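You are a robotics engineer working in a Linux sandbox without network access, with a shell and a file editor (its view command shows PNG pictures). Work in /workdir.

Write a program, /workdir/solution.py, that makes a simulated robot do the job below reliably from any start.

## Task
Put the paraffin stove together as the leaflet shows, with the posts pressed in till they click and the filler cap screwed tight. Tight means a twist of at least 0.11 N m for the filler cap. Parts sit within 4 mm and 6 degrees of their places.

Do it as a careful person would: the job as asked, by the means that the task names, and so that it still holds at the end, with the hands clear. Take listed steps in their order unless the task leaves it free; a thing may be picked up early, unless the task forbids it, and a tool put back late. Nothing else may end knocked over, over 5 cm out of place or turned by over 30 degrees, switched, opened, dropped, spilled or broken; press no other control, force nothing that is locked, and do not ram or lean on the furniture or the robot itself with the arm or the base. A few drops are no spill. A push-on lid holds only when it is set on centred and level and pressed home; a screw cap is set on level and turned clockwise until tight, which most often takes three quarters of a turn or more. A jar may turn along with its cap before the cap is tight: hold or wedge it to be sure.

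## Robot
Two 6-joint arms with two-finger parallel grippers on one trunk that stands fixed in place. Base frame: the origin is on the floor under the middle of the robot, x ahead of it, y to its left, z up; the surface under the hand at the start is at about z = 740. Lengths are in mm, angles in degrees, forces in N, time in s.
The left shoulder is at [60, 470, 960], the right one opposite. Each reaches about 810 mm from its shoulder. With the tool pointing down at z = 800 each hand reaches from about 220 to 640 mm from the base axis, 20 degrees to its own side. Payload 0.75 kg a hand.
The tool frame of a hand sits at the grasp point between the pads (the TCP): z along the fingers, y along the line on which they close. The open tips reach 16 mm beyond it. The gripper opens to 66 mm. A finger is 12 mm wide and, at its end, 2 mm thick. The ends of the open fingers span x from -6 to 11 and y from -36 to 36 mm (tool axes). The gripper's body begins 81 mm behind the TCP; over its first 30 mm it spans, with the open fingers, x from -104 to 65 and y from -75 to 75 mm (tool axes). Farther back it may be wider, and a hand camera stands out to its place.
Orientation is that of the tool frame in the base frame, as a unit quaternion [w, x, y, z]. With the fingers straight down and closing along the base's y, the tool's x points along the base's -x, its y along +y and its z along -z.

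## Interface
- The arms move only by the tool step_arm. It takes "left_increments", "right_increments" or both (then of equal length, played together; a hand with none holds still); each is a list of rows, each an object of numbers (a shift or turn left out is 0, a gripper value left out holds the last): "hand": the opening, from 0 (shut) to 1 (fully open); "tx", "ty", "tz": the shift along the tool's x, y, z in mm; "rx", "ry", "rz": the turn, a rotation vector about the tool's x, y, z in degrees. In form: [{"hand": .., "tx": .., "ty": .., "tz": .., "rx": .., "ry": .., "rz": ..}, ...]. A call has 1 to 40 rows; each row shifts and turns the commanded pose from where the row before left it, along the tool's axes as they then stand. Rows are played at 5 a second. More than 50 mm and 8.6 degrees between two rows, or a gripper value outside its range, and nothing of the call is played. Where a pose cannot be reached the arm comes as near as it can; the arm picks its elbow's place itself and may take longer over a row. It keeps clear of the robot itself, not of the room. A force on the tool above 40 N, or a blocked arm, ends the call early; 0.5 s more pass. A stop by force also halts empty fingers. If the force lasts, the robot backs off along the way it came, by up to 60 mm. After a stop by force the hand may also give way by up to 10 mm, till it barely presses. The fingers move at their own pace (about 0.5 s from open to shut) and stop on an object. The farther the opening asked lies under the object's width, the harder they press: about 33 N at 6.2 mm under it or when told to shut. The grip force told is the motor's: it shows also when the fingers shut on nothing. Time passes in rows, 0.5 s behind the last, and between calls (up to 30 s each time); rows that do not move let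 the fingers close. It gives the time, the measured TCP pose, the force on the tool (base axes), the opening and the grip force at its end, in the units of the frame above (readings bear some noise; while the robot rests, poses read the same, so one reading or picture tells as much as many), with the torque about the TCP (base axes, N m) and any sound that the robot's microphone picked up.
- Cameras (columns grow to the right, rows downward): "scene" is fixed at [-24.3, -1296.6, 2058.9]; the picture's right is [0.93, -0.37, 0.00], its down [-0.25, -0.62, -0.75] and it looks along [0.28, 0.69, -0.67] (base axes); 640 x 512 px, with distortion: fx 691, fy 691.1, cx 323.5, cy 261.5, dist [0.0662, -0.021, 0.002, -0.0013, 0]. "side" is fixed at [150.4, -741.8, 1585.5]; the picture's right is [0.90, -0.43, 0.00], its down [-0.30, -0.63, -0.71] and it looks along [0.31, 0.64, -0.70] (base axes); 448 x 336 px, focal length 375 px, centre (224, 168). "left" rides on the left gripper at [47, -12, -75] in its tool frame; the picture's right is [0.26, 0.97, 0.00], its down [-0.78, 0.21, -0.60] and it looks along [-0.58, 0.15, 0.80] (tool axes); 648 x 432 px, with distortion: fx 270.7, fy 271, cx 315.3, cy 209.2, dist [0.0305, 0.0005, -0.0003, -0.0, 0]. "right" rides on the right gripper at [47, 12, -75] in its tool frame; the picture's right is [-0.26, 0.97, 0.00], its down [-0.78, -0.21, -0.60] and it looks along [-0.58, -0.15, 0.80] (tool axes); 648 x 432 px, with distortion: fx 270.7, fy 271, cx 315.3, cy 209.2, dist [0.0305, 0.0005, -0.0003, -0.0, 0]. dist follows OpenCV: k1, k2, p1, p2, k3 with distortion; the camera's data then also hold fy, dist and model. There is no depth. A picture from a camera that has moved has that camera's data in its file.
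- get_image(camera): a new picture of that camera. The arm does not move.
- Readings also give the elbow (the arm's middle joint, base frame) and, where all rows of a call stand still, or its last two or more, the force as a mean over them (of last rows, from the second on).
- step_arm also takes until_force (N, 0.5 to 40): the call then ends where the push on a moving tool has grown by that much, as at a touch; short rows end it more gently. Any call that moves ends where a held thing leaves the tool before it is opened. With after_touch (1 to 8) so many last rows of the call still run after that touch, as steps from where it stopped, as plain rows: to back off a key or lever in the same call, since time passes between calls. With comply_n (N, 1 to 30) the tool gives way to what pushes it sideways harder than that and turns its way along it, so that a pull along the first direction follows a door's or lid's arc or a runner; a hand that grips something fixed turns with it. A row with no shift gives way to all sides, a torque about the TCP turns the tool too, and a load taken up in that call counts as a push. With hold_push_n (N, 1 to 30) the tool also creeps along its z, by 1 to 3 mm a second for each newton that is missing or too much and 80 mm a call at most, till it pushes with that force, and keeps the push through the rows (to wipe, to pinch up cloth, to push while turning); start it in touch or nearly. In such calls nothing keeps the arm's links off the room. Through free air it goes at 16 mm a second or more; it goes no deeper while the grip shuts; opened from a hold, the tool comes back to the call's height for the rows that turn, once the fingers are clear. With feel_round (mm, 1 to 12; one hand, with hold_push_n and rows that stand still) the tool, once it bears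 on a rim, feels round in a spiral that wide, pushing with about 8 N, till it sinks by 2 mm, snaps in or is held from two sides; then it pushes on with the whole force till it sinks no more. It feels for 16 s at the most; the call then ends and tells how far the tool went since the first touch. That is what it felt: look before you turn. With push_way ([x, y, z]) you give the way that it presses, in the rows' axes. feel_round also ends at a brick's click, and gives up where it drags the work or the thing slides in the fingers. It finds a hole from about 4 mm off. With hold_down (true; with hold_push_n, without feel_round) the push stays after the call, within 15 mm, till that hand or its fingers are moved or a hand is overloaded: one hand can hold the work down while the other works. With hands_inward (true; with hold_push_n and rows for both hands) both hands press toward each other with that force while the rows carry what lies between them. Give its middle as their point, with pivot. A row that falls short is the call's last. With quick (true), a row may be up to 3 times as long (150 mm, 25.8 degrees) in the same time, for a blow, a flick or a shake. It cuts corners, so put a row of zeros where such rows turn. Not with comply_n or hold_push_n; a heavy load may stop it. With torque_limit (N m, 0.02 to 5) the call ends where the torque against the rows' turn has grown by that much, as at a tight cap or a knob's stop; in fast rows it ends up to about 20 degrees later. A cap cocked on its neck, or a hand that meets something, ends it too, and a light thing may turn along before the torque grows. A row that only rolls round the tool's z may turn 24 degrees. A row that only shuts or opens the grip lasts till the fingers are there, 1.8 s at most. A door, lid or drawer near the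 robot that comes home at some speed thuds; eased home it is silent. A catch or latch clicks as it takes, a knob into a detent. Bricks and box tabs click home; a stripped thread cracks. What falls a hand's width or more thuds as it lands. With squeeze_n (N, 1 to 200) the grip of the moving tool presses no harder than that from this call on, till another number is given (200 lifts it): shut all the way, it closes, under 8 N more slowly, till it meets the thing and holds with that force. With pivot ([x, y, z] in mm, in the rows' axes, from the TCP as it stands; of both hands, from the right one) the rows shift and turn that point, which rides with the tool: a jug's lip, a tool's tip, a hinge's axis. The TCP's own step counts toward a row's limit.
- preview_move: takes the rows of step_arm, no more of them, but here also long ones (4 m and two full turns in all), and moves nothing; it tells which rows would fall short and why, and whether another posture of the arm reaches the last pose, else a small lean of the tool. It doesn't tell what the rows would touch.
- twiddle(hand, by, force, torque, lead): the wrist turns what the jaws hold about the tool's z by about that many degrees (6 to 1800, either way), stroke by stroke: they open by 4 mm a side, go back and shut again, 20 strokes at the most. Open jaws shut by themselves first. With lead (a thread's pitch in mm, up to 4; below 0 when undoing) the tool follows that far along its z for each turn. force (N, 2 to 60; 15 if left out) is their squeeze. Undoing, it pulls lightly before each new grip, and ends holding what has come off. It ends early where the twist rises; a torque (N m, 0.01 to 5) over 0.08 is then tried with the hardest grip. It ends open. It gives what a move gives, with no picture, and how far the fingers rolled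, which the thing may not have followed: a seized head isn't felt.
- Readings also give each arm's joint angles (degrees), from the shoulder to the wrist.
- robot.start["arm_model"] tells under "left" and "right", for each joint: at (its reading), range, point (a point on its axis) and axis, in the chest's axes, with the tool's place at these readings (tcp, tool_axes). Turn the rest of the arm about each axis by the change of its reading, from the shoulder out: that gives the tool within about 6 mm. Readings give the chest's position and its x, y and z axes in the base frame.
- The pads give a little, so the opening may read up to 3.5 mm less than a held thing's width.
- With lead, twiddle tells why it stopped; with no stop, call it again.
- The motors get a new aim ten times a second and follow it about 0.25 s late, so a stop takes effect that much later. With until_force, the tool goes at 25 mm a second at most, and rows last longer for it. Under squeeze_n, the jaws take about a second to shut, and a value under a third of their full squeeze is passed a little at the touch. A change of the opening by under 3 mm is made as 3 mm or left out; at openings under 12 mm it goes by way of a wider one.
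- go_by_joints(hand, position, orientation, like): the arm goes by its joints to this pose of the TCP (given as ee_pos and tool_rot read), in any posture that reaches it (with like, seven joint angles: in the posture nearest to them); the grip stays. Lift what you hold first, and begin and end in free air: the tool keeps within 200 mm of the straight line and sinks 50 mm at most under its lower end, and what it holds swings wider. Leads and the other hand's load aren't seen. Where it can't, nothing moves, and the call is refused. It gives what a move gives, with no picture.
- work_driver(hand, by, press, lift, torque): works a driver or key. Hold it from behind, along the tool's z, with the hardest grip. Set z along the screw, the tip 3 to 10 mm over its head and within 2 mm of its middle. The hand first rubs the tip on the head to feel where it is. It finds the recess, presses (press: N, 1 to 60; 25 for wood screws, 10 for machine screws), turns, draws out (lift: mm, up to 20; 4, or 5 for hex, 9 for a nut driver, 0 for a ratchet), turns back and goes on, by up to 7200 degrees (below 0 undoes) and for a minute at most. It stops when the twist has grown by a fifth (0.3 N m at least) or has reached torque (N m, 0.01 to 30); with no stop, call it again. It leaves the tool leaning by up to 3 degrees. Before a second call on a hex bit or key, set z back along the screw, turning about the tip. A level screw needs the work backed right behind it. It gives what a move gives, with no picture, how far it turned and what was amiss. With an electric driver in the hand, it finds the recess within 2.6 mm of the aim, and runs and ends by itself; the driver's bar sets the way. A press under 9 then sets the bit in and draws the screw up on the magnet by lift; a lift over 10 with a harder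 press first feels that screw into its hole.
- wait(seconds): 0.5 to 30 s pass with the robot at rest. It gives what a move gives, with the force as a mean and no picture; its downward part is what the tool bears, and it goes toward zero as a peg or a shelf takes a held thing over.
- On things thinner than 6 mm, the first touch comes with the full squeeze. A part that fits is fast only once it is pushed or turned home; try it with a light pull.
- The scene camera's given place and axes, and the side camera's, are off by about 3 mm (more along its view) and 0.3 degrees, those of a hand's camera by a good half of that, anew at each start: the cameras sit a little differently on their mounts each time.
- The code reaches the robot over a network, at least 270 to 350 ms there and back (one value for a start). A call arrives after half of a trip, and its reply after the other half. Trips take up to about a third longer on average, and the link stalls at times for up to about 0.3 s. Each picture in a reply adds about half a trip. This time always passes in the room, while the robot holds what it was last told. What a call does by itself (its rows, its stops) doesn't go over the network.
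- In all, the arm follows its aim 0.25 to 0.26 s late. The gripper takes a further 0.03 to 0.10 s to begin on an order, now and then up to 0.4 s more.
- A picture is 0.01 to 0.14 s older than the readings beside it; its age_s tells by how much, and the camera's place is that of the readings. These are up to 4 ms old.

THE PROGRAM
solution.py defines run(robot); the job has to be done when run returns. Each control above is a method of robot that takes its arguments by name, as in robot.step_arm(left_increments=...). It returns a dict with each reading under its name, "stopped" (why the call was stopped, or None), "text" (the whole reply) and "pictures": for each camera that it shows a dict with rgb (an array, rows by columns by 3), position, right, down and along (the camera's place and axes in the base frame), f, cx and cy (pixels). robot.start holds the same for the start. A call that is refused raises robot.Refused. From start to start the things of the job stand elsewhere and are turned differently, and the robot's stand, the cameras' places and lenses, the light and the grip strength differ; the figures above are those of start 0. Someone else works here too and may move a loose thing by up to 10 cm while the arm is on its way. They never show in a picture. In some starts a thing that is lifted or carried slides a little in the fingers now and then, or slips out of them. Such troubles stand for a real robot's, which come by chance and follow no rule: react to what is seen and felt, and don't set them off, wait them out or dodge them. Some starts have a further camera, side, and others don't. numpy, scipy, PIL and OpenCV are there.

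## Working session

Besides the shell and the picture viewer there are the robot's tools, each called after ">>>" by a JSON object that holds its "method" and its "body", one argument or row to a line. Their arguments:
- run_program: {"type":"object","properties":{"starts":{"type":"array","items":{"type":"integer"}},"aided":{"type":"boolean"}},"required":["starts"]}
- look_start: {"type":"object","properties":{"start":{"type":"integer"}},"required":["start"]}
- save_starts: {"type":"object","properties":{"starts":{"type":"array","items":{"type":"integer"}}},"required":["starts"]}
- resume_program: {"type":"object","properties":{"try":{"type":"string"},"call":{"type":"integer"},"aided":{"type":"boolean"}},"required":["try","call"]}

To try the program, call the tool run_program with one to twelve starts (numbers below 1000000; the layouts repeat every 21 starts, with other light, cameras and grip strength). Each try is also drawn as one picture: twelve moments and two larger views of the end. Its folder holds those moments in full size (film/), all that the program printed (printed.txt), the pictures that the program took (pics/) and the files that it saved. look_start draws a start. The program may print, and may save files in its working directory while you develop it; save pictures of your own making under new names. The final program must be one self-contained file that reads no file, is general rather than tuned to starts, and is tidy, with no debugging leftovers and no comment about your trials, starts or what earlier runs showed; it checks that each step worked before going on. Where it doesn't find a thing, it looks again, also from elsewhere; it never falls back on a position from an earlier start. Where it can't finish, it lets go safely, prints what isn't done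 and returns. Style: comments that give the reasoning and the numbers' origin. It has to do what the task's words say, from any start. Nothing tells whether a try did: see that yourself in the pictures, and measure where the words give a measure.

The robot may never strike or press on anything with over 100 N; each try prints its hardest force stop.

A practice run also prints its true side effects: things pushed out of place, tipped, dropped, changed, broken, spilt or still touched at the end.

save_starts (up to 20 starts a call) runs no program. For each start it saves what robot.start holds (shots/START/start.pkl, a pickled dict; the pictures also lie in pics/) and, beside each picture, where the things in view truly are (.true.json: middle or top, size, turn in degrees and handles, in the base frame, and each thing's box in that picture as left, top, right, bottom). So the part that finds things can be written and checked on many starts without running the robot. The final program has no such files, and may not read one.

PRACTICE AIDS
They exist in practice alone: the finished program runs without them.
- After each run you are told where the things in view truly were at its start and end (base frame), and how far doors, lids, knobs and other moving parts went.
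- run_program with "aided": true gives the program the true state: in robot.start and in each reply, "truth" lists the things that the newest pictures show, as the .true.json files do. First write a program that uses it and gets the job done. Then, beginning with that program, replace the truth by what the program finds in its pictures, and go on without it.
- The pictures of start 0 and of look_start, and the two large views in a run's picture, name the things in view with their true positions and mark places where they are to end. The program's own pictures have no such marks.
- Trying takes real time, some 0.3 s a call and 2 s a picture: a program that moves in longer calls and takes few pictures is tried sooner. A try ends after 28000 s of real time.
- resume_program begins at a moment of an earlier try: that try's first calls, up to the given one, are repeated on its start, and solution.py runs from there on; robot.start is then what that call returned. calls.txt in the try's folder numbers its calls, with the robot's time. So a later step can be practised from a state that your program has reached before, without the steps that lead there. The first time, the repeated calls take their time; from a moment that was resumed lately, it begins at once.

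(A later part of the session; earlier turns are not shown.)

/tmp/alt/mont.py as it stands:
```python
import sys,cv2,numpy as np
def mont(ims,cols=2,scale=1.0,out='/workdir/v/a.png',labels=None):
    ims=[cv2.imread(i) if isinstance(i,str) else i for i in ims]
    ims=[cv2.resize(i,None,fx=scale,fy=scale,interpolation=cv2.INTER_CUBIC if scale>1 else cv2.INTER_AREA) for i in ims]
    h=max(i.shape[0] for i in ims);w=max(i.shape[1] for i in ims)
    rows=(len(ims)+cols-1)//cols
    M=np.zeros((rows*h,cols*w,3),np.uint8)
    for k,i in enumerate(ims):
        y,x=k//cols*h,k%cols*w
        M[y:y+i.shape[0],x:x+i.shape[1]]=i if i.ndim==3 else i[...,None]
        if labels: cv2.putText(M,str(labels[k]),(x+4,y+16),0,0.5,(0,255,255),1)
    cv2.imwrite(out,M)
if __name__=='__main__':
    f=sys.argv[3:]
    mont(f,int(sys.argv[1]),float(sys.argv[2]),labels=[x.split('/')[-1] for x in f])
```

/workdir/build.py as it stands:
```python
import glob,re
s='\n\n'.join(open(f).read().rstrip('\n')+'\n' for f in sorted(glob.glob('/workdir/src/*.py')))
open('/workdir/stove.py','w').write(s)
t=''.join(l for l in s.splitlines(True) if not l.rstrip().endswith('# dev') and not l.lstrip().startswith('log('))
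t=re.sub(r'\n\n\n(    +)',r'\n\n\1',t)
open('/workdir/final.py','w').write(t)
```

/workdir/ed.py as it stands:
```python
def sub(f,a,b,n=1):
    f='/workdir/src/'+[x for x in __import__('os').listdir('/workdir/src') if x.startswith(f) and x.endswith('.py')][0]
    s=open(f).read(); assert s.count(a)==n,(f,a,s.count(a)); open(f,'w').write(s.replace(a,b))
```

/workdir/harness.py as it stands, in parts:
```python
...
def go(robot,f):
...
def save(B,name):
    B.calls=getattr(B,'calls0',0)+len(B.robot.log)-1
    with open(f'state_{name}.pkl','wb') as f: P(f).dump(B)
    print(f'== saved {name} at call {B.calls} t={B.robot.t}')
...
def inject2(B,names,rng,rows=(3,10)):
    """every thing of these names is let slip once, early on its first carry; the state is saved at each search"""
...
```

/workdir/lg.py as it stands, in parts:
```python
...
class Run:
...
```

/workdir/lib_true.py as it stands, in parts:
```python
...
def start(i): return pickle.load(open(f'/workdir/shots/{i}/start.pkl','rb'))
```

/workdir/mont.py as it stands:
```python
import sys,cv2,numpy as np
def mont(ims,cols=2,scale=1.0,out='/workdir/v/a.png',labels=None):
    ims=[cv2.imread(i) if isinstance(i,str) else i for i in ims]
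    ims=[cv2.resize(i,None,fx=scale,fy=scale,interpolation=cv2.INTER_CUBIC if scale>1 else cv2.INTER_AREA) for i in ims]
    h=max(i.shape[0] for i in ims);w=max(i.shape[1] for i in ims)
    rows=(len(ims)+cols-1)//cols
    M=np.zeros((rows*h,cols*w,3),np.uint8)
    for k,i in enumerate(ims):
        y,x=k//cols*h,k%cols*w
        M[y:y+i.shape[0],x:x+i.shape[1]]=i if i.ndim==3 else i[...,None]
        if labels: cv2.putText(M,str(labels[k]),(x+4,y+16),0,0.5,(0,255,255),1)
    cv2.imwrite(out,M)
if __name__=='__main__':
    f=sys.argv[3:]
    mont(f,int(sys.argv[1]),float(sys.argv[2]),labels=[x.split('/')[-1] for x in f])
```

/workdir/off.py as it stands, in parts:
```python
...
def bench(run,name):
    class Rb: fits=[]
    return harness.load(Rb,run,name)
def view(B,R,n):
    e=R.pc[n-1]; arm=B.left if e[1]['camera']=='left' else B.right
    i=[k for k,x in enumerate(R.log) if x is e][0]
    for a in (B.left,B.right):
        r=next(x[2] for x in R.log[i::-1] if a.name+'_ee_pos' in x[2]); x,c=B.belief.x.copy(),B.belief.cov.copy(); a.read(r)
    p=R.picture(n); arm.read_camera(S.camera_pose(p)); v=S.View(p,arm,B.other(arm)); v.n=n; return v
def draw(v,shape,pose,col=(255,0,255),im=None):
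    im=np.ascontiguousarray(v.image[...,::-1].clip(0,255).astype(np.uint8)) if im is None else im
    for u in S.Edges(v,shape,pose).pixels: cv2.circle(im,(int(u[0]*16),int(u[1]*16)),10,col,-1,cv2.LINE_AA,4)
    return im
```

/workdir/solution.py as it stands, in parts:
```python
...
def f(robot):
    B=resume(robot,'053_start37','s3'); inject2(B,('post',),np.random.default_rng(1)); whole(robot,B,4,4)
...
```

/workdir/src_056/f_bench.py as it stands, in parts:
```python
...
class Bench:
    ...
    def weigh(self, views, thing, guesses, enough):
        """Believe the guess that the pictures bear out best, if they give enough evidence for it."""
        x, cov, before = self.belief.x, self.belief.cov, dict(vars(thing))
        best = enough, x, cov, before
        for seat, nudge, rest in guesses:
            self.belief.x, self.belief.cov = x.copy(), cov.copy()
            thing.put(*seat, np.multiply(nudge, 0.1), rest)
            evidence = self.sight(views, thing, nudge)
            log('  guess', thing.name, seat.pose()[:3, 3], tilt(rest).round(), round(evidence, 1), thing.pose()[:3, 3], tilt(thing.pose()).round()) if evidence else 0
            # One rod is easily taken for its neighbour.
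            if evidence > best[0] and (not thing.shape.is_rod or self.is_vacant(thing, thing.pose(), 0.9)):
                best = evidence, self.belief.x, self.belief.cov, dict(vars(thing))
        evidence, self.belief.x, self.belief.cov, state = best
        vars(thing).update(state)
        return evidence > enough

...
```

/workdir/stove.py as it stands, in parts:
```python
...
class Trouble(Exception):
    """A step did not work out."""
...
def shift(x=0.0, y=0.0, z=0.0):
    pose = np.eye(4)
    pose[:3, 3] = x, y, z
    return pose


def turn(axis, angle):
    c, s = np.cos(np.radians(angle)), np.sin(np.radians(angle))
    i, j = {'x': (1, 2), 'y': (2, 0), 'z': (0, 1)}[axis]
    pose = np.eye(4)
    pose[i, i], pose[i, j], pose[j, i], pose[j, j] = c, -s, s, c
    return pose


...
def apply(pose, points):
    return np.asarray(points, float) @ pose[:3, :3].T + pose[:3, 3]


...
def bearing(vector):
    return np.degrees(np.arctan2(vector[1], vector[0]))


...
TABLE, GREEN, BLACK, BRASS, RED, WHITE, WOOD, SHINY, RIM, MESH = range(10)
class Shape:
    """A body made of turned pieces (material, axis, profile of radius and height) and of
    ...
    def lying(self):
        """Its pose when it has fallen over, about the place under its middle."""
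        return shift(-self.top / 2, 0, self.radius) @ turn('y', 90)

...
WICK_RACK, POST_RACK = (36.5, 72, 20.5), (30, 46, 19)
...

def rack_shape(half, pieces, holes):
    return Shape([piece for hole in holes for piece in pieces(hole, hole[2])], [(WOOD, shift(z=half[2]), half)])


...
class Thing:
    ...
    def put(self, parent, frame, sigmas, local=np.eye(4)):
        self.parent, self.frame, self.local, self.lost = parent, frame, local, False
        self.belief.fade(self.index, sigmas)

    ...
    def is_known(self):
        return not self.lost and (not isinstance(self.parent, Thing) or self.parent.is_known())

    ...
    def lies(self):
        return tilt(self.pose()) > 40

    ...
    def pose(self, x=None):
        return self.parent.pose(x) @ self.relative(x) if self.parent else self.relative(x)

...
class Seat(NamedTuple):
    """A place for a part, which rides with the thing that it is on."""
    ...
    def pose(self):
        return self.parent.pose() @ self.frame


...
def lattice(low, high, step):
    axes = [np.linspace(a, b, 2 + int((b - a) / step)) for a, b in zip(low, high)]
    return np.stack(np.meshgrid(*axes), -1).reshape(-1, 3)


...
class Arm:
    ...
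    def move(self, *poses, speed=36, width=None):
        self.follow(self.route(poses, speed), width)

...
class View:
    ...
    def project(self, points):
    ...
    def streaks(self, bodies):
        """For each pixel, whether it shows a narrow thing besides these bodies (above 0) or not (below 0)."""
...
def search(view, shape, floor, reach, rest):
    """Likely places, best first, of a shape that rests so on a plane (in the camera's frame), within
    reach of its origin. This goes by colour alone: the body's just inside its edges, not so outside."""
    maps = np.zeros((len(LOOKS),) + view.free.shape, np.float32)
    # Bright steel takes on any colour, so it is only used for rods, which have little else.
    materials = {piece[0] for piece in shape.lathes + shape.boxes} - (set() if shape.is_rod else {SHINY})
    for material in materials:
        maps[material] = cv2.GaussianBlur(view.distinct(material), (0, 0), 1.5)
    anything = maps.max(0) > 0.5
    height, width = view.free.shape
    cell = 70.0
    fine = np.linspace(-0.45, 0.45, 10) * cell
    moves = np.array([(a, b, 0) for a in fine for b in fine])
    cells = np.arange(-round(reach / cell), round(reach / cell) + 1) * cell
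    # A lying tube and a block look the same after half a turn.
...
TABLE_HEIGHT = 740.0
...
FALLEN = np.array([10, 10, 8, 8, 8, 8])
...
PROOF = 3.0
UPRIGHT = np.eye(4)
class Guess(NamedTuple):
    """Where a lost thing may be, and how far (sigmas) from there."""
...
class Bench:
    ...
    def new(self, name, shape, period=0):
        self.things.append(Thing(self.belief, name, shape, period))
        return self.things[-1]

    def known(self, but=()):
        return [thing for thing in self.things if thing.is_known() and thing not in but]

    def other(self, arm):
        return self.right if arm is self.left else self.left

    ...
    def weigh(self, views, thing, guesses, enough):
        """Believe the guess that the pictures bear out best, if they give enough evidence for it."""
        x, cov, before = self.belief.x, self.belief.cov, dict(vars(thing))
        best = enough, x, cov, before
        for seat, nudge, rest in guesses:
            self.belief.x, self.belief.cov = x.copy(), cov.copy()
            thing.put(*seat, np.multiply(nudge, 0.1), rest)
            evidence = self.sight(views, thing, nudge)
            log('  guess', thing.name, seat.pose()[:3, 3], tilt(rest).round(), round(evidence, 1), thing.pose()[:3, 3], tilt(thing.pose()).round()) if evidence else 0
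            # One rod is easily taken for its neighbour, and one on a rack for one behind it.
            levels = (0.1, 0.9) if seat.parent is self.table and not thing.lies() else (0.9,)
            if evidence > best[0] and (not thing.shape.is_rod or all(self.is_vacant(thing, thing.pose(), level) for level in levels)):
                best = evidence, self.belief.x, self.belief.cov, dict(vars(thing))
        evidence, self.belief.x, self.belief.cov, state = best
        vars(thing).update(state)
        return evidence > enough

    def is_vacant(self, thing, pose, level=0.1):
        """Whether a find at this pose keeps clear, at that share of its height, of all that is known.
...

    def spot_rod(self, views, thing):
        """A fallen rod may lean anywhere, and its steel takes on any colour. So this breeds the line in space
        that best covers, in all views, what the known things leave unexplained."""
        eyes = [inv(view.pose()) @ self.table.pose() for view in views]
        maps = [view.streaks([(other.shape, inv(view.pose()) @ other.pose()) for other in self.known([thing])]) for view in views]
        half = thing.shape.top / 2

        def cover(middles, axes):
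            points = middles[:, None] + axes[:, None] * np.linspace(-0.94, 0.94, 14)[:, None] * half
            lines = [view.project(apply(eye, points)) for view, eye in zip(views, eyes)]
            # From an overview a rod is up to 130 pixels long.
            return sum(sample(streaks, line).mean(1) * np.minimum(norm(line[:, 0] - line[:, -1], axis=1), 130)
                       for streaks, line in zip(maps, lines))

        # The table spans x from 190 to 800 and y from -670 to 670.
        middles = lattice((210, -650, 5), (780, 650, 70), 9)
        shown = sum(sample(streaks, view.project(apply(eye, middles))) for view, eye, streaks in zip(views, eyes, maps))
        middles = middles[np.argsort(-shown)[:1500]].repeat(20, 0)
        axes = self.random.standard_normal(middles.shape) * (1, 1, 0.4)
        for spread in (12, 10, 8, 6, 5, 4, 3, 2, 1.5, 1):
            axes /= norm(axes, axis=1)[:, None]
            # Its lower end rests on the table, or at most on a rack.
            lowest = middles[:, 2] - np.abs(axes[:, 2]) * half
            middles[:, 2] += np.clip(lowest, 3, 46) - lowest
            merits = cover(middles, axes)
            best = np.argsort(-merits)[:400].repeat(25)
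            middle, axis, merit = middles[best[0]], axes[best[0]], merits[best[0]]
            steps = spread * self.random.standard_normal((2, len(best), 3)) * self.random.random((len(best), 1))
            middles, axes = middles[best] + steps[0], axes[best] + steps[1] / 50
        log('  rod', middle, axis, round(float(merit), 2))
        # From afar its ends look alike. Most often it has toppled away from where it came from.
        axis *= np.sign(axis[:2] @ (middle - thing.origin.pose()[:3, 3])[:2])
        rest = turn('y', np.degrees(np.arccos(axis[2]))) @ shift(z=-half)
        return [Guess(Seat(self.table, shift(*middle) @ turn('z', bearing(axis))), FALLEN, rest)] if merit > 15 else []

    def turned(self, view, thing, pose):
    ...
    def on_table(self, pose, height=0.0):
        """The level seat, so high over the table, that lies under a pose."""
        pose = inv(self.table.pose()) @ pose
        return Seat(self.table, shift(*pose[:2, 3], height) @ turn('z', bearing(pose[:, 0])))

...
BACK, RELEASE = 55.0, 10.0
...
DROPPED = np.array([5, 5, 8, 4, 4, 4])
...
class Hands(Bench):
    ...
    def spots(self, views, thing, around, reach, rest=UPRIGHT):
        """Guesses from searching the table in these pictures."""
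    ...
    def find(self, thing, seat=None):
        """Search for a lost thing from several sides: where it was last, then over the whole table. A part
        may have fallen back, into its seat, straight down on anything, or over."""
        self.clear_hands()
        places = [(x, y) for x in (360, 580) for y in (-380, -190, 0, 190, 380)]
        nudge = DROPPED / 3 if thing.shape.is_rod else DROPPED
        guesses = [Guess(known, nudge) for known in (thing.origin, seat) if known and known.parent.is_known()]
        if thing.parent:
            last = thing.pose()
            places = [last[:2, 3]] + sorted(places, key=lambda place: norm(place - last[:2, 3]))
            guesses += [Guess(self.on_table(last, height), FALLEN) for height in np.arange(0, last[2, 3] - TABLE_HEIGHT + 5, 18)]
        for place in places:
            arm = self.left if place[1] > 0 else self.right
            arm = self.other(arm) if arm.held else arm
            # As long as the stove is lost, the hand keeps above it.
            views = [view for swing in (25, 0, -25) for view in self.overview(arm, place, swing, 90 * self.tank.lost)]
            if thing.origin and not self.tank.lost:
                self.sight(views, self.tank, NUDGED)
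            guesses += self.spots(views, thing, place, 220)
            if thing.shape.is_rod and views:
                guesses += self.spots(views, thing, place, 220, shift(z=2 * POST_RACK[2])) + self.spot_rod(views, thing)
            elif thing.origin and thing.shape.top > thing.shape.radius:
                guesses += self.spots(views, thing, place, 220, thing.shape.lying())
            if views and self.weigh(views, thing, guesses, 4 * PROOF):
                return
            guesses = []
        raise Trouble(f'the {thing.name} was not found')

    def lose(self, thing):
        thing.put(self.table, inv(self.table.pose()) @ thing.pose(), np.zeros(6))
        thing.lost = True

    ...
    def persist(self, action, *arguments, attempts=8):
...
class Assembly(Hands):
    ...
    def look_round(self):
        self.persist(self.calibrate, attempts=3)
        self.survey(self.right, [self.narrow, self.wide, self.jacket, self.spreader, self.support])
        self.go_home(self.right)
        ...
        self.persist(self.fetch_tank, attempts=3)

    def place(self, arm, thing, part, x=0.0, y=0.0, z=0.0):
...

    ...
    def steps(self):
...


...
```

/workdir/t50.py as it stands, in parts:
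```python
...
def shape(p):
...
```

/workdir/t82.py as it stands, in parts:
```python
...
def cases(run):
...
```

>>> {"method": "resume_program", "body": {
  "try": "053_start37",
  "call": 423,
  "aided": true
}}

```text
start 37: the program ran to its end; ended at 1177 s after 111 calls; force stops 0; side effects: none; picture: runs/057_start37/film.png
truly, at the start (base frame, mm): stove tank middle [523.0, 34.0, 790.0], turned -86.0 degrees; wick middle [598.0, 308.0, 803.0], turned -77.0 degrees; wick middle [605.0, 275.0, 803.0], turned -77.0 degrees; wick middle [613.0, 241.0, 803.0], turned -77.0 degrees; wick middle [620.0, 208.0, 803.0], turned -77.0 degrees; wick middle [633.0, 316.0, 803.0], turned -77.0 degrees; wick middle [640.0, 283.0, 803.0], turned -77.0 degrees; wick middle [648.0, 249.0, 803.0], turned -77.0 degrees; wick middle [655.0, 216.0, 803.0], turned -77.0 degrees; narrow sleeve middle [416.0, -162.0, 780.0], turned -97.0 degrees; wide sleeve middle [574.0, -360.0, 780.0], turned -79.0 degrees; heat jacket middle [568.0, -194.0, 780.0], turned -98.0 degrees; flame spreader middle [303.0, -158.0, 752.0], turned -79.0 degrees; drip plate middle [393.0, 351.0, 748.0], turned -89.0 degrees; pot support middle [348.0, -309.0, 756.0], turned -87.0 degrees; post middle [580.0, 486.0, 814.0], turned -102.0 degrees
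truly, at the end (base frame, mm): stove tank middle [524.0, 35.0, 790.0], turned -86.0 degrees; wick middle [558.0, 52.0, 803.0], turned -76.0 degrees; wick middle [536.0, 71.0, 803.0], turned -82.0 degrees; wick middle [488.0, 47.0, 803.0], turned -83.0 degrees; wick middle [512.0, -1.0, 803.0], turned -99.0 degrees; wick middle [508.0, 69.0, 803.0], turned -72.0 degrees; wick middle [540.0, 1.0, 803.0], turned -88.0 degrees; wick middle [559.0, 22.0, 803.0], turned -105.0 degrees; narrow sleeve middle [524.0, 35.0, 872.0], turned 176.0 degrees; wide sleeve middle [524.0, 36.0, 872.0], turned 21.0 degrees; heat jacket middle [525.0, 35.0, 872.0], turned -119.0 degrees; flame spreader middle [525.0, 36.0, 916.0], turned 145.0 degrees; drip plate middle [393.0, 351.0, 748.0], turned -89.0 degrees; pot support middle [348.0, -309.0, 756.0], turned -87.0 degrees; post middle [581.0, 486.0, 814.0], turned -102.0 degrees; post middle [577.0, 452.0, 814.0], turned -102.0 degrees
TROUBLE the post is not where it should be
```

```bash
cd /workdir && cut -c1-230 runs/057_start37/dev.txt | tail -90
```

```text
   evidence post 0.15 1 9.7 best 3.0
   evidence post 1 1 11.7 best 9.7
   evidence post 1 -1 11.9 best 11.7
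  guess post [228.24 502.95 737.42] 0.0 11.9 [228.37 500.11 731.7 ] 5.0
   evidence post 1 1 19.1 best 10.1
  guess post [227.68 572.19 737.42] 0.0 19.1 [229.04 579.64 723.1 ] 7.0
   evidence post 0.15 1 5.9 best 3.0
   evidence post 1 1 14.7 best 5.9
  guess post [517.88 455.35 736.39] 0.0 14.7 [520.9  456.53 771.29] 3.0
   evidence post 1 1 14.1 best 13.0
   evidence post 1 -1 18.1 best 14.1
  guess post [519.79 468.43 736.38] 0.0 18.1 [521.18 468.79 771.75] 2.0
   evidence post 0.15 1 -0.7 best 3.0
   evidence post 0.15 1 9.9 best 3.0
  guess post [635.76 352.07 776.45] 81.0 9.9 [593.54 402.02 765.81] 81.0
   found post mid [225.28 586.8  789.11] axis [-0.06  0.11  0.99] | truth [[580.0, 486.0, 814.0]]
plan post left 0.5 41.0 [  26.   27.  115.   11.   78. -160.] [-37.  62.  37.  -1.  38.  -2.]
   evidence post 0.15 1 -6.4 best 3.0
Trying again, as the post is not where it should be.
== saved f2 at call 482 t=1039.8
   find post pictures from 21
   evidence tank 0.15 1 0.0 best 3.0
  rod [639.12 348.83  40.18] [-0.65  0.75 -0.09] 54.88
   evidence post 0.15 1 9.6 best 3.0
  guess post [228.14 487.87 737.43] 0.0 9.6 [228.15 489.04 737.35] 3.0
   evidence post 0.15 1 9.1 best 3.0
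   evidence post 1 1 10.7 best 9.1
   evidence post 1 -1 15.9 best 10.7
  guess post [227.2  566.13 737.38] 0.0 15.9 [229.11 555.25 721.22] 8.0
   evidence post 1 -1 20.1 best 14.4
  guess post [522.27 433.45 736.33] 0.0 20.1 [528.18 443.92 770.3 ] 1.0
   evidence post 1 1 16.3 best 13.7
  guess post [519.72 468.13 736.3 ] 0.0 16.3 [524.77 458.26 767.69] 0.0
   evidence post 0.15 1 -0.6 best 3.0
   evidence post 0.15 1 5.8 best 3.0
   evidence post 1 1 6.2 best 5.8
  guess post [639.27 348.86 776.1 ] 85.0 6.2 [591.36 392.86 773.15] 88.0
   found post mid [529.66 444.27 836.78] axis [0.02 0.01 1.  ] | truth [[580.0, 486.0, 814.0]]
plan post left 0.4 44.0 [ -19.   48.   67.   39.   86. -120.] [-37.  62.  37.  -1.  38.  -2.]
   evidence post 0.15 1 -7.8 best 3.0
Trying again, as the post is not where it should be.
== saved f3 at call 496 t=1088.7
   find post pictures from 25
   evidence tank 0.15 1 5.4 best 3.0
  rod [647.73 345.16  27.91] [-0.48  0.86 -0.16] 67.57
   evidence post 0.15 1 -11.9 best 3.0
   evidence post 0.15 1 0.0 best 3.0
   evidence post 0.15 1 -0.7 best 3.0
   evidence post 1 1 4.2 best 3.0
  guess post [528.05 443.89 736.42] 0.0 4.2 [546.14 439.69 740.62] 12.0
   evidence post 0.15 1 1.4 best 3.0
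   evidence post 1 1 5.1 best 3.0
   evidence post 1 -1 15.4 best 5.1
  guess post [528.12 443.9  754.38] 0.0 15.4 [541.09 457.1  756.89] 3.0
   evidence post 0.15 1 -2.4 best 3.0
   evidence post 1 1 3.5 best 3.0
   evidence post 1 -1 3.6 best 3.5
  guess post [522.13 395.04 736.48] 0.0 3.6 [540.28 417.62 744.03] 8.0
  guess post [555.15 466.13 736.27] 0.0 25.3 [555.41 466.02 773.89] 0.0
   evidence post 0.15 1 -1.4 best 3.0
   evidence post 0.15 1 4.5 best 3.0
  guess post [484.63 439.39 736.61] 0.0 4.5 [484.55 442.92 774.25] 2.0
   evidence post 0.15 1 6.9 best 3.0
  guess post [647.84 345.18 763.89] 81.0 6.9 [615.5  402.71 753.34] 81.0
   found post mid [555.79 465.84 840.39] axis [ 0.01 -0.    1.  ] | truth [[580.0, 486.0, 814.0]]
plan post left 0.2 44.0 [ 14.  31.  97. -61.  40.  96.] [-37.  63.  36.  -1.  38.  -2.]
   evidence post 0.15 1 0.0 best 3.0
   evidence post 1 1 22.5 best 3.0
miss [ 0.04 -0.45  0.92] [-0.05 -0.01 -0.34  0.76  0.38 -1.08] [ 0.26 -0.4   0.06 -0.1 ]
grasp [-1.98 -0.36 -0.46] opening 0.0 [0.16, 0.38]
Trying again, as the fingers missed the post.
plan post left -0.5 44.0 [  9.  30.  98. -62.  30.  87.] [-37.  63.  35.  -1.  39.  -2.]
miss [-0.51 -0.91  0.48] [-0.14 -0.13 -0.01  0.59  0.04 -0.65] [ 0.25 -0.42  0.05 -0.11]
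grasp [-1.42 -0.94 -0.55] opening 0.0 [0.38, 0.41]
Trying again, as the fingers missed the post.
plan post left -0.5 44.0 [  9.  31.  97. -62.  30.  86.] [-37.  63.  35.  -1.  39.  -2.]
   evidence post 0.15 1 0.0 best 3.0
   evidence post 1 1 3.6 best 3.0
miss [-0.37  0.58  0.36] [ 0.08 -0.08 -0.02  0.34  0.12 -0.22] [ 0.28 -0.48  0.02 -0.13]
grasp [-1.49  0.05 -0.72] opening 0.0 [0.16, 0.16]
Trying again, as the fingers missed the post.
plan post left -0.6 44.0 [-12.  31.  96.  59.  34. -90.] [-37.  63.  35.  -0.  39.  -2.]
miss [ 0.25 -0.16  0.26] [ 0.23 -0.16  0.06 -0.58 -0.59  0.85] [ 0.23 -0.45 -0.01 -0.15]
grasp [-0.28 -0.27 -0.1 ] opening 0.0 [0.25, 0.22]
Trying again, as the fingers missed the post.
plan post left -0.6 44.0 [  6.  28. 102. -63.  20.  78.] [-37.  63.  35.  -1.  39.  -2.]
   evidence post 0.15 1 0.0 best 3.0
TROUBLE the post is not where it should be
== saved end at call 534 t=1176.8
real 215s cpu 47s calls 112
```

```bash
cd /workdir && cut -c1-230 runs/057_start37/dev.txt | head -40; ls runs/057_start37/pics | grep png | head -30; python3 mont.py 2 1 $(ls runs/057_start37/pics/*.png | sed -n '17,20p')
```

```text
plan post left -0.3 44.0 [ -21.   49.   71.   47.   69. -112.] [-37.  62.  36.  -1.  38.  -1.]
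making room for right
   evidence post 1 1 28.1 best 19.2
miss [0.25 0.47 0.88] [ 0.05 -0.05 -0.08 -0.    0.1   0.09] [ 0.53 -0.41  0.02 -0.02]
grasp [-1.13 -0.23 -0.23] opening 8.5 [0.3, 0.46]
>> DROP post row 6 at [608.69 330.85 831.82]
  [8] !! step_arm None ['heard: thud']
Trying again, as the post slipped out.
== saved f1 at call 438 t=918.0
   find post pictures from 2
  rod [633.4  359.64  36.67] [-0.36  0.85 -0.38] 89.87
   evidence post 0.15 1 -2.9 best 3.0
   evidence post 0.15 1 -3.0 best 3.0
   evidence post 0.15 1 -6.9 best 3.0
   evidence post 0.15 1 -10.0 best 3.0
   evidence post 0.15 1 -15.5 best 3.0
   evidence post 0.15 1 -19.0 best 3.0
   evidence post 0.15 1 -26.4 best 3.0
   evidence post 0.15 1 -26.7 best 3.0
   evidence post 0.15 1 2.0 best 3.0
   evidence post 1 1 3.2 best 3.0
  guess post [575.   196.99 736.48] 0.0 3.2 [570.51 193.14 739.39] 3.0
   evidence post 0.15 1 0.4 best 3.0
   evidence post 1 -1 4.0 best 3.0
  guess post [569.52 229.82 736.48] 0.0 4.0 [584.95 234.49 735.46] 3.0
   evidence post 0.15 1 -3.2 best 3.0
   evidence post 1 1 3.9 best 3.0
  guess post [588.25 245.08 736.39] 0.0 3.9 [597.97 249.   731.35] 7.0
   evidence post 0.15 1 -8.8 best 3.0
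   evidence post 0.15 1 3.7 best 3.0
   evidence post 1 1 7.3 best 3.7
   evidence post 1 -1 32.9 best 7.3
  guess post [568.28 459.9  736.25] 0.0 32.9 [583.65 481.98 754.5 ] 4.0
  guess post [633.55 359.67 772.82] 68.0 10.7 [609.31 417.67 745.95] 67.0
  rod [635.57 358.33  34.44] [-0.35  0.84 -0.41] 50.96
   evidence post 0.15 1 -0.0 best 3.0
   evidence post 1 1 4.3 best 3.0
  guess post [608.26 186.13 736.26] 0.0 4.3 [610.52 184.8  736.82] 7.0
   evidence post 0.15 1 -1.6 best 3.0
   evidence post 0.15 1 0.9 best 3.0
473_right.png
477_left.png
495_left.png
497_left.png
499_left.png
501_left.png
503_left.png
505_left.png
507_left.png
510_left.png
512_left.png
514_right.png
516_right.png
518_right.png
520_left.png
522_left.png
524_left.png
526_left.png
528_left.png
530_left.png
535_left.png
542_left.png
544_left.png
546_left.png
550_left.png
556_left.png
558_left.png
560_left.png
563_left.png
570_left.png
```

View /workdir/v/a.png

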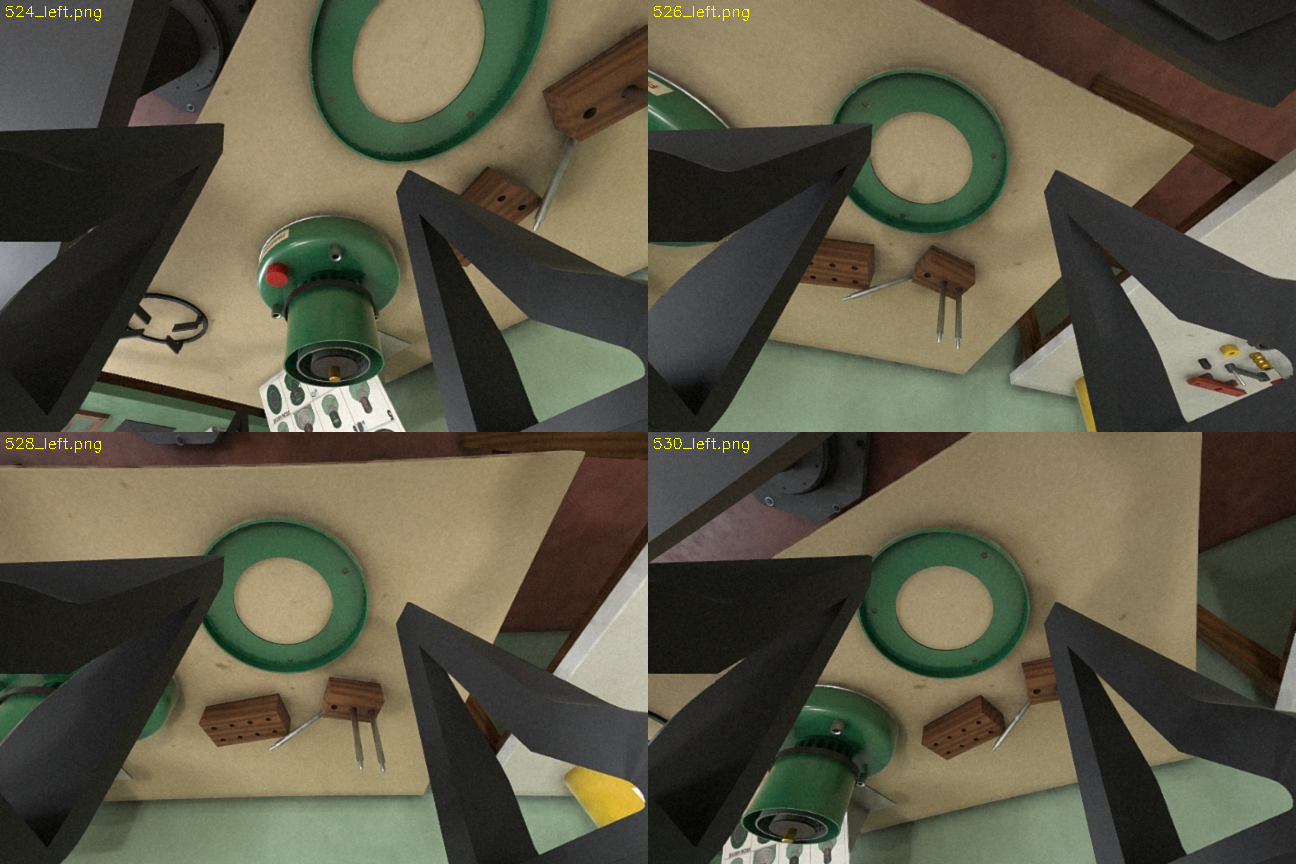

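```bash
cd /workdir && cat off.py && cat > t84.py <<'EOF'
from off import *
import time
LOG=[]; S.log=lambda *a:LOG.append(a)
import re
for r in range(10):
    run=f'056_start{r}'; R=Run(run); B=bench(run,'s0')
    th=B.new('post',S.POST); th.origin=S.Seat(B.posts,S.shift())
    # survey pictures of the left arm
    ns=sorted({f['n'] for f in R.fits if f['name']=='post rack' and f['arm']=='left'})[:4]
    V=[view(B,R,k) for k in ns]; LOG.clear(); B.spot_rod(V[1:],th); print(run,ns,[a for a in LOG if a[0]=='  rod'][0][1:])
EOF
python3 t84.py
```

```text
# offline: a bench from a pickle, views from a run's pictures
from lg import *
import harness
def bench(run,name):
    class Rb: fits=[]
    return harness.load(Rb,run,name)
def view(B,R,n):
    e=R.pc[n-1]; arm=B.left if e[1]['camera']=='left' else B.right
    i=[k for k,x in enumerate(R.log) if x is e][0]
    for a in (B.left,B.right):
        r=next(x[2] for x in R.log[i::-1] if a.name+'_ee_pos' in x[2]); x,c=B.belief.x.copy(),B.belief.cov.copy(); a.read(r)
    p=R.picture(n); arm.read_camera(S.camera_pose(p)); v=S.View(p,arm,B.other(arm)); v.n=n; return v
def draw(v,shape,pose,col=(255,0,255),im=None):
    im=np.ascontiguousarray(v.image[...,::-1].clip(0,255).astype(np.uint8)) if im is None else im
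    for u in S.Edges(v,shape,pose).pixels: cv2.circle(im,(int(u[0]*16),int(u[1]*16)),10,col,-1,cv2.LINE_AA,4)
    return im
056_start0 [19, 20, 21, 22] (array([231.38, 387.87,  96.12]), array([-0.02, -0.55, -0.83]), 50.74)
056_start1 [19, 20, 21, 22] (array([227.43, 378.67,  78.03]), array([-0.04, -0.67, -0.74]), 49.55)
056_start2 [19, 20, 21, 22] (array([223.39, 353.49,  79.31]), array([-0.04, -0.74, -0.67]), 50.31)
056_start3 [19, 20, 21, 22] (array([230.32, 374.38,  68.21]), array([-0.04, -0.75, -0.66]), 49.23)
056_start4 [19, 20, 21, 22] (array([226.48, 374.35,  82.32]), array([-0.03, -0.7 , -0.72]), 49.28)
056_start5 [19, 20, 21, 22] (array([225.97, 350.79,  71.96]), array([-0.06, -0.76, -0.65]), 48.99)
056_start6 [19, 20, 21, 22] (array([229.9 , 366.8 ,  77.28]), array([-0.04, -0.72, -0.69]), 49.92)
056_start7 [19, 20, 21, 22] (array([229.88, 387.  ,  78.12]), array([-0.03, -0.66, -0.75]), 52.43)
056_start8 [20, 21, 22, 23] (array([229.96, 384.58,  92.51]), array([-0.01, -0.58, -0.81]), 49.6)
056_start9 [19, 20, 21, 22] (array([222.51, 332.1 ,  81.41]), array([-0.06, -0.8 , -0.59]), 51.96)
```

```bash
cd /workdir && cat > /tmp/e.py <<'EOF'
from ed import sub
sub('b', """def rack_shape(""", """# The table's top without its edges, and nothing known round it.
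GROUND = Shape(boxes=[(TABLE, shift(500, 0, -1), (275, 640, 1)), (BLACK, shift(z=-3), (5000, 5000, 1))])


def rack_shape(""")
sub('f', """    def spot_rod(self, views, thing):
        \"\"\"A fallen rod may lean anywhere, and its steel takes on any colour. So this breeds the line in space
        that best covers, in all views, what the known things leave unexplained.\"\"\"
        eyes = [inv(view.pose()) @ self.table.pose() for view in views]
        maps = [view.streaks([(other.shape, inv(view.pose()) @ other.pose()) for other in self.known([thing])]) for view in views]
""", """    def spot_rod(self, views, thing, around):
        \"\"\"Whether a rod is found round a place. It may lean anywhere, and its steel takes on any colour. So
        this breeds the line in space that best covers, in all views, what the known things leave unexplained.\"\"\"
        bodies = [(GROUND, UPRIGHT)] + [(other.shape, inv(self.table.pose()) @ other.pose()) for other in self.known([thing])]
        eyes = [inv(view.pose()) @ self.table.pose() for view in views]
        maps = [view.streaks([(shape, eye @ pose) for shape, pose in bodies]) for view, eye in zip(views, eyes)]
""")
sub('f', """        # The table spans x from 190 to 800 and y from -670 to 670.
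        middles = lattice((210, -650, 5), (780, 650, 70), 9)
""", """        middles = lattice((-200, -200, 5), (200, 200, 110), 8) + (*around, 0)
""")
sub('f', """        # From afar its ends look alike. Most often it has toppled away from where it came from.
        axis *= np.sign(axis[:2] @ (middle - thing.origin.pose()[:3, 3])[:2])
        rest = turn('y', np.degrees(np.arccos(axis[2]))) @ shift(z=-half)
        return [Guess(Seat(self.table, shift(*middle) @ turn('z', bearing(axis))), FALLEN, rest)] if merit > 15 else []
""", """        if merit < 30:
            return False
        # From afar its ends look alike. Most often it has toppled away from where it came from.
        away = np.r_[(middle - thing.origin.pose()[:3, 3])[:2], 0]
        axis = np.array([0, 0, 1]) if abs(axis[2]) > 0.9 else axis * np.sign(axis @ away)
        seat = Seat(self.table, shift(*middle) @ turn('z', bearing(axis)))
        rest = turn('y', np.degrees(np.arccos(axis[2]))) @ shift(z=-half)
        # Its edges tell more, if they show well.
        if not self.weigh(views, thing, [Guess(seat, FALLEN / 2, rest)], 6 * PROOF):
            thing.put(*seat, FALLEN / 3, rest)
        return True
""")
sub('f', """            # One rod is easily taken for its neighbour, and one on a rack for one behind it.
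            levels = (0.1, 0.9) if seat.parent is self.table and not thing.lies() else (0.9,)
            if evidence > best[0] and (not thing.shape.is_rod or all(self.is_vacant(thing, thing.pose(), level) for level in levels)):
""", """            # One rod is easily taken for its neighbour.
            if evidence > best[0] and (not thing.shape.is_rod or self.is_vacant(thing, thing.pose(), 0.9)):
""")
sub('g', """        nudge = DROPPED / 3 if thing.shape.is_rod else DROPPED
        guesses = [Guess(known, nudge) for known in (thing.origin, seat) if known and known.parent.is_known()]
        if thing.parent:
            last = thing.pose()
            places = [last[:2, 3]] + sorted(places, key=lambda place: norm(place - last[:2, 3]))
            guesses += [Guess(self.on_table(last, height), FALLEN) for height in np.arange(0, last[2, 3] - TABLE_HEIGHT + 5, 18)]
""", """        is_rod = thing.shape.is_rod
        guesses = [Guess(known, DROPPED / (3 if is_rod else 1)) for known in (thing.origin, seat) if known and known.parent.is_known()]
        if thing.parent:
            last = thing.pose()
            places = [last[:2, 3]] + sorted(places, key=lambda place: norm(place - last[:2, 3]))
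            heights = [] if is_rod else np.arange(0, last[2, 3] - TABLE_HEIGHT + 5, 18)
            guesses += [Guess(self.on_table(last, height), FALLEN) for height in heights]
""")
sub('g', """            guesses += self.spots(views, thing, place, 220)
            if thing.shape.is_rod and views:
                guesses += self.spots(views, thing, place, 220, shift(z=2 * POST_RACK[2])) + self.spot_rod(views, thing)
            elif thing.origin and thing.shape.top > thing.shape.radius:
                guesses += self.spots(views, thing, place, 220, thing.shape.lying())
            if views and self.weigh(views, thing, guesses, 4 * PROOF):
                return
""", """            if not is_rod:
                guesses += self.spots(views, thing, place, 220)
                if thing.origin and thing.shape.top > thing.shape.radius:
                    guesses += self.spots(views, thing, place, 220, thing.shape.lying())
            if views and (self.weigh(views, thing, guesses, 4 * PROOF) or (is_rod and self.spot_rod(views, thing, place))):
                return
""")
sub('e', """    # Bright steel takes on any colour, so it is only used for rods, which have little else.
    materials = {piece[0] for piece in shape.lathes + shape.boxes} - (set() if shape.is_rod else {SHINY})
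""", """    # Bright steel takes on any colour.
    materials = {piece[0] for piece in shape.lathes + shape.boxes} - {SHINY}
""")
EOF
python3 /tmp/e.py && python3 build.py && cat > t84.py <<'EOF'
from off import *
import time
LOG=[]; S.log=lambda *a:LOG.append(a)
import re
for r in range(10):
    run=f'056_start{r}'; R=Run(run); B=bench(run,'s0')
    th=B.new('post',S.POST); th.origin=S.Seat(B.posts,S.shift())
    ns=sorted({f['n'] for f in R.fits if f['name']=='post rack' and f['arm']=='left'})[:4]
    V=[view(B,R,k) for k in ns]
    o=[]
    for pl in ((580,380),(360,380),(580,100)):
        LOG.clear(); th.lost=True; B.spot_rod(V[1:],th,pl); a=[a for a in LOG if a[0]=='  rod'][0]; o.append((a[1].round(),a[3]))
    print(run,o)
EOF
python3 t84.py; cat > t83.py <<'EOF'
from t82 import *
LOG=[]; S.log=lambda *a:LOG.append(a)
def one(run,f,n):
    R=Run(run); B=bench(run,f); V=[view(B,R,k) for k in (n,n+1,n+2)]; th=B.sought; LOG.clear()
    t=time.time(); ok=B.spot_rod(V,th,th.pose()[:2,3]); t=time.time()-t
    rod=[a for a in LOG if a[0]=='  rod'][0]
    print(run,n,'%.1fs'%t,*rod[1:],'| ev',[float(a[4]) for a in LOG if a[0]=='  guess'],ok,S.apply(th.pose(),th.shape.middle),th.pose()[:3,2])
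    out=[]
    for v in V[1:2]:
        P=S.inv(v.pose())@th.pose(); im=draw(v,th.shape,P) if ok else v.image[...,::-1].astype(np.uint8).copy()
        cv2.circle(im,tuple(np.int32(v.project(P[:3,3]))),3,(0,255,0),-1)
        c=np.int32(v.project(S.apply(S.inv(v.pose())@B.table.pose(),rod[1])))
        out.append(cv2.resize(cv2.getRectSubPix(im,(150,150),tuple(map(float,c))),None,fx=1.75,fy=1.75,interpolation=cv2.INTER_CUBIC))
    return out
if __name__=='__main__':
    ims=[];lab=[]
    for r,n in ((0,81),(1,79),(2,74),(3,86),(4,70),(5,74),(6,70),(7,72),(8,71),(9,80)):
        run=f'056_start{r}'; f=[f for f,m in cases(run) if m==n][0]
        ims+=one(run,f,n); lab.append(f'{r}:{n}')
    mont(ims,5,labels=lab)
EOF
python3 t83.py
```

```text
056_start0 [(array([364., 218.,  57.]), 14.32), (array([232., 390.,  87.]), 49.73), (array([366., 225.,  67.]), 14.39)]
056_start1 [(array([370., 223.,  60.]), 14.49), (array([228., 377.,  84.]), 42.63), (array([492., 129.,   3.]), 17.04)]
056_start2 [(array([423., 356.,  90.]), 12.2), (array([423., 356.,  90.]), 12.21), (array([428., 121.,  83.]), 14.13)]
056_start3 [(array([401., 192.,   9.]), 13.99), (array([230., 372.,  93.]), 49.25), (array([438., 120., 101.]), 29.32)]
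056_start4 [(array([360., 239.,  58.]), 17.81), (array([227., 372.,  61.]), 36.37), (array([358., 241.,  62.]), 17.88)]
056_start5 [(array([448., 402.,  57.]), 11.12), (array([227., 357.,  53.]), 24.15), (array([480., 143.,   3.]), 13.7)]
056_start6 [(array([385., 261.,  73.]), 12.75), (array([230., 365.,  95.]), 49.74), (array([472., 153.,   3.]), 21.13)]
056_start7 [(array([432., 342.,  90.]), 9.89), (array([229., 384.,  99.]), 53.31), (array([435., 129.,  93.]), 16.89)]
056_start8 [(array([446., 400.,  60.]), 14.81), (array([230., 385.,  98.]), 49.65), (array([446., 126.,  87.]), 29.77)]
056_start9 [(array([411., 254.,  74.]), 14.94), (array([404., 258.,  85.]), 14.93), (array([427., 246.,  55.]), 14.94)]
056_start0 81 0.9s [687.51 397.99  29.26] [-0.91  0.12  0.39] 66.93 | ev [43.1] True [695.21 396.55 765.21] [ 0.91 -0.12 -0.39]
056_start1 79 1.0s [679.2  397.87 111.8 ] [0.08 0.01 1.  ] 57.07 | ev [78.6] True [678.61 397.62 854.65] [-0.01 -0.    1.  ]
056_start2 74 1.1s [637.86 337.37   4.37] [ 0.82 -0.57 -0.02] 131.87 | ev [33.0] True [643.39 336.75 743.28] [ 0.82 -0.56 -0.04]
056_start3 86 1.0s [673.69 318.09   4.79] [-0.4   0.91  0.03] 99.7 | ev [18.7] True [674.04 311.62 742.82] [ 0.4  -0.91 -0.01]
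056_start4 70 1.0s [628.29 437.06  38.12] [ 0.93  0.02 -0.36] 70.22 | ev [36.5] True [628.95 436.93 779.43] [ 0.93  0.   -0.37]
056_start5 74 1.0s [627.2  397.53  36.68] [-0.89  0.28  0.36] 90.7 | ev [58.5] True [627.36 397.2  776.14] [ 0.87 -0.29 -0.39]
056_start6 70 0.8s [630.72 456.64  37.09] [-0.92 -0.24  0.32] 86.04 | ev [36.6] True [635.39 458.36 779.04] [ 0.91  0.23 -0.34]
056_start7 72 0.8s [660.53 377.63  38.67] [-0.89  0.25  0.37] 88.59 | ev [43.8] True [660.98 377.71 777.29] [ 0.88 -0.26 -0.38]
056_start8 71 0.9s [667.87 378.19  15.92] [-0.16  0.97  0.19] 101.68 | ev [31.8] True [668.97 377.73 754.84] [ 0.17 -0.97 -0.19]
056_start9 80 0.8s [665.73 426.7   36.16] [-0.94 -0.13  0.3 ] 81.01 | ev [30.8] True [666.31 426.88 777.73] [ 0.94  0.13 -0.32]
```

```bash
cd /workdir && cat > t85.py <<'EOF'
from off import *
ims=[]
for r in (0,8):
    run=f'056_start{r}'; R=Run(run); B=bench(run,'s0')
    ns=sorted({f['n'] for f in R.fits if f['name']=='post rack' and f['arm']=='left'})[:4]
    for k in ns[1:3] if r==0 else ns[3:4]:
        v=view(B,R,k)
        bodies=[(S.GROUND,B.table.pose())]+[(o.shape,o.pose()) for o in B.known()]
        m=v.streaks([(s,S.inv(v.pose())@p) for s,p in bodies])
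        ims+=[v.image[...,::-1].astype(np.uint8),np.uint8(np.clip(100+200*m,0,255))]
mont(ims,2,0.8)
EOF
python3 t85.py
```

```text
(no output)
```

View /workdir/v/a.png

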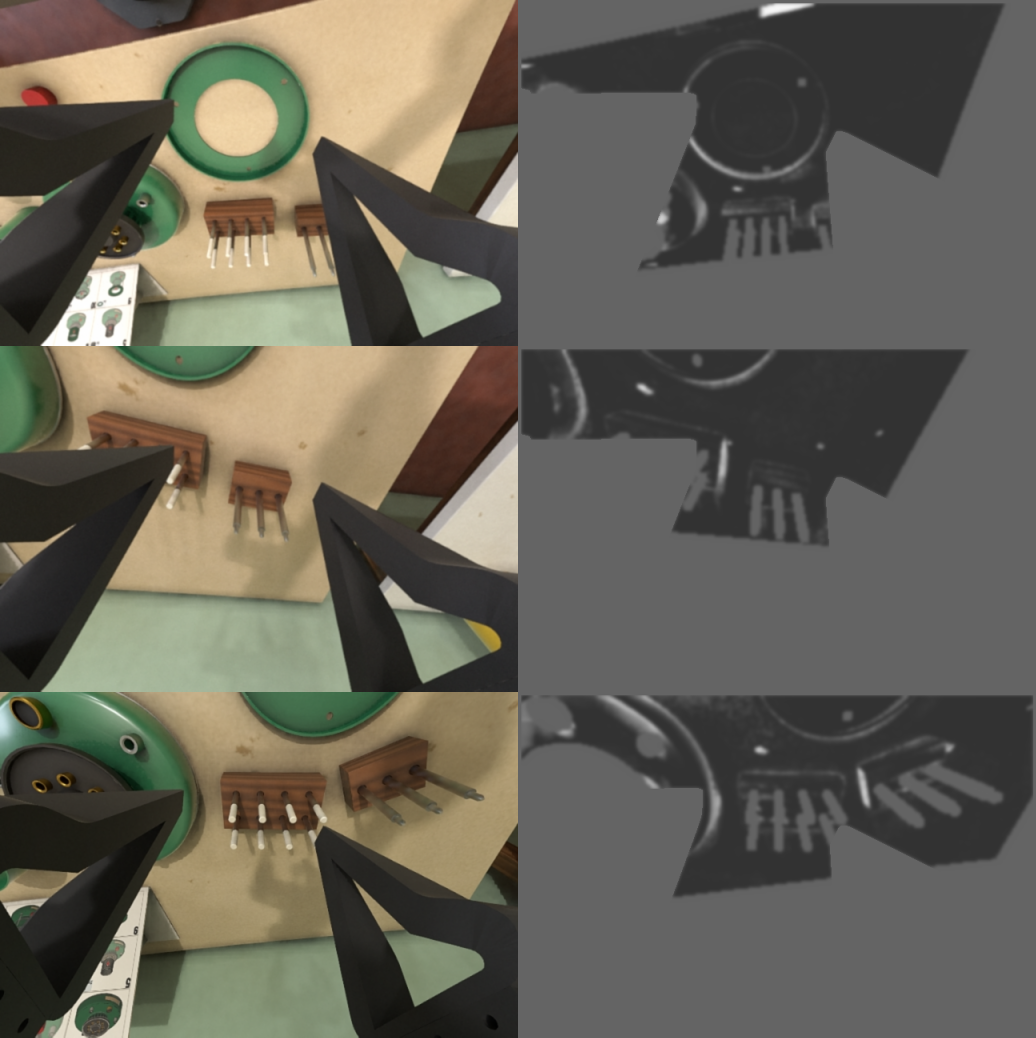

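```bash
cd /workdir && cat > /tmp/e.py <<'EOF'
from ed import sub
sub('b', """# The table's top without its edges, and nothing known round it.
GROUND = Shape(boxes=[(TABLE, shift(500, 0, -1), (275, 640, 1)), (BLACK, shift(z=-3), (5000, 5000, 1))])
""", """# The table's top short of its edges, the robot's platform, and whatever lies round them.
GROUND = Shape(boxes=[(TABLE, shift(500, 0, -1), (275, 640, 1)), (BLACK, shift(z=50), (205, 700, 50)),
                      (BLACK, shift(z=-3), (5000, 5000, 1))])
""")
sub('g', """            arm.move(pose @ shift(z=-BACK))
            raise Trouble(f'the fingers missed the {thing.name}')""", """            arm.move(pose @ shift(z=-BACK))
            if self.attempt % 2:
                self.lose(thing)
            raise Trouble(f'the fingers missed the {thing.name}')""")
EOF
python3 /tmp/e.py && python3 build.py && python3 t84.py && cat >> harness.py <<'EOF'
def postdrop(robot,steps=(4,),name='post',count=3):
    """one rod, chosen by the start, slips once"""
    B=S.Assembly(robot); B.look_round(); save(B,'s0')
    seed=int(abs(robot.start['left_ee_pos'][0])*10); k=seed%count; t=[]
    class Names:
        def __contains__(s,n):
            if n!=name: return False
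            if B.left.held not in t: t.append(B.left.held)
            return t.index(B.left.held)==k
    inject2(B,Names(),np.random.default_rng(seed))
    for j in steps: B.steps()[j][1](); save(B,'s%d'%j)
    B.persist(B.finish)
EOF
cat > solution.py <<'EOF'
import sys; sys.path.insert(0,'/workdir')
from harness import *
def run(robot): go(robot,postdrop)
EOF
```

```text
056_start0 [(array([364., 218.,  57.]), 14.32), (array([232., 390.,  87.]), 49.73), (array([366., 225.,  67.]), 14.39)]
056_start1 [(array([370., 223.,  60.]), 14.49), (array([228., 377.,  84.]), 42.63), (array([492., 129.,   3.]), 17.04)]
056_start2 [(array([423., 356.,  90.]), 12.2), (array([423., 356.,  90.]), 12.21), (array([428., 121.,  83.]), 14.13)]
056_start3 [(array([401., 192.,   9.]), 13.99), (array([230., 372.,  93.]), 49.25), (array([438., 120., 101.]), 29.32)]
056_start4 [(array([360., 239.,  58.]), 17.81), (array([227., 372.,  61.]), 36.37), (array([358., 241.,  62.]), 17.88)]
056_start5 [(array([448., 402.,  57.]), 11.12), (array([227., 357.,  53.]), 24.15), (array([480., 143.,   3.]), 13.7)]
056_start6 [(array([385., 261.,  73.]), 12.75), (array([230., 365.,  95.]), 49.74), (array([472., 153.,   3.]), 21.13)]
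056_start7 [(array([432., 342.,  90.]), 9.89), (array([229., 384.,  99.]), 53.31), (array([435., 129.,  93.]), 16.89)]
056_start8 [(array([446., 400.,  60.]), 14.81), (array([230., 385.,  98.]), 49.65), (array([446., 126.,  87.]), 29.77)]
056_start9 [(array([411., 254.,  74.]), 14.94), (array([404., 258.,  85.]), 14.93), (array([427., 246.,  55.]), 14.94)]
```

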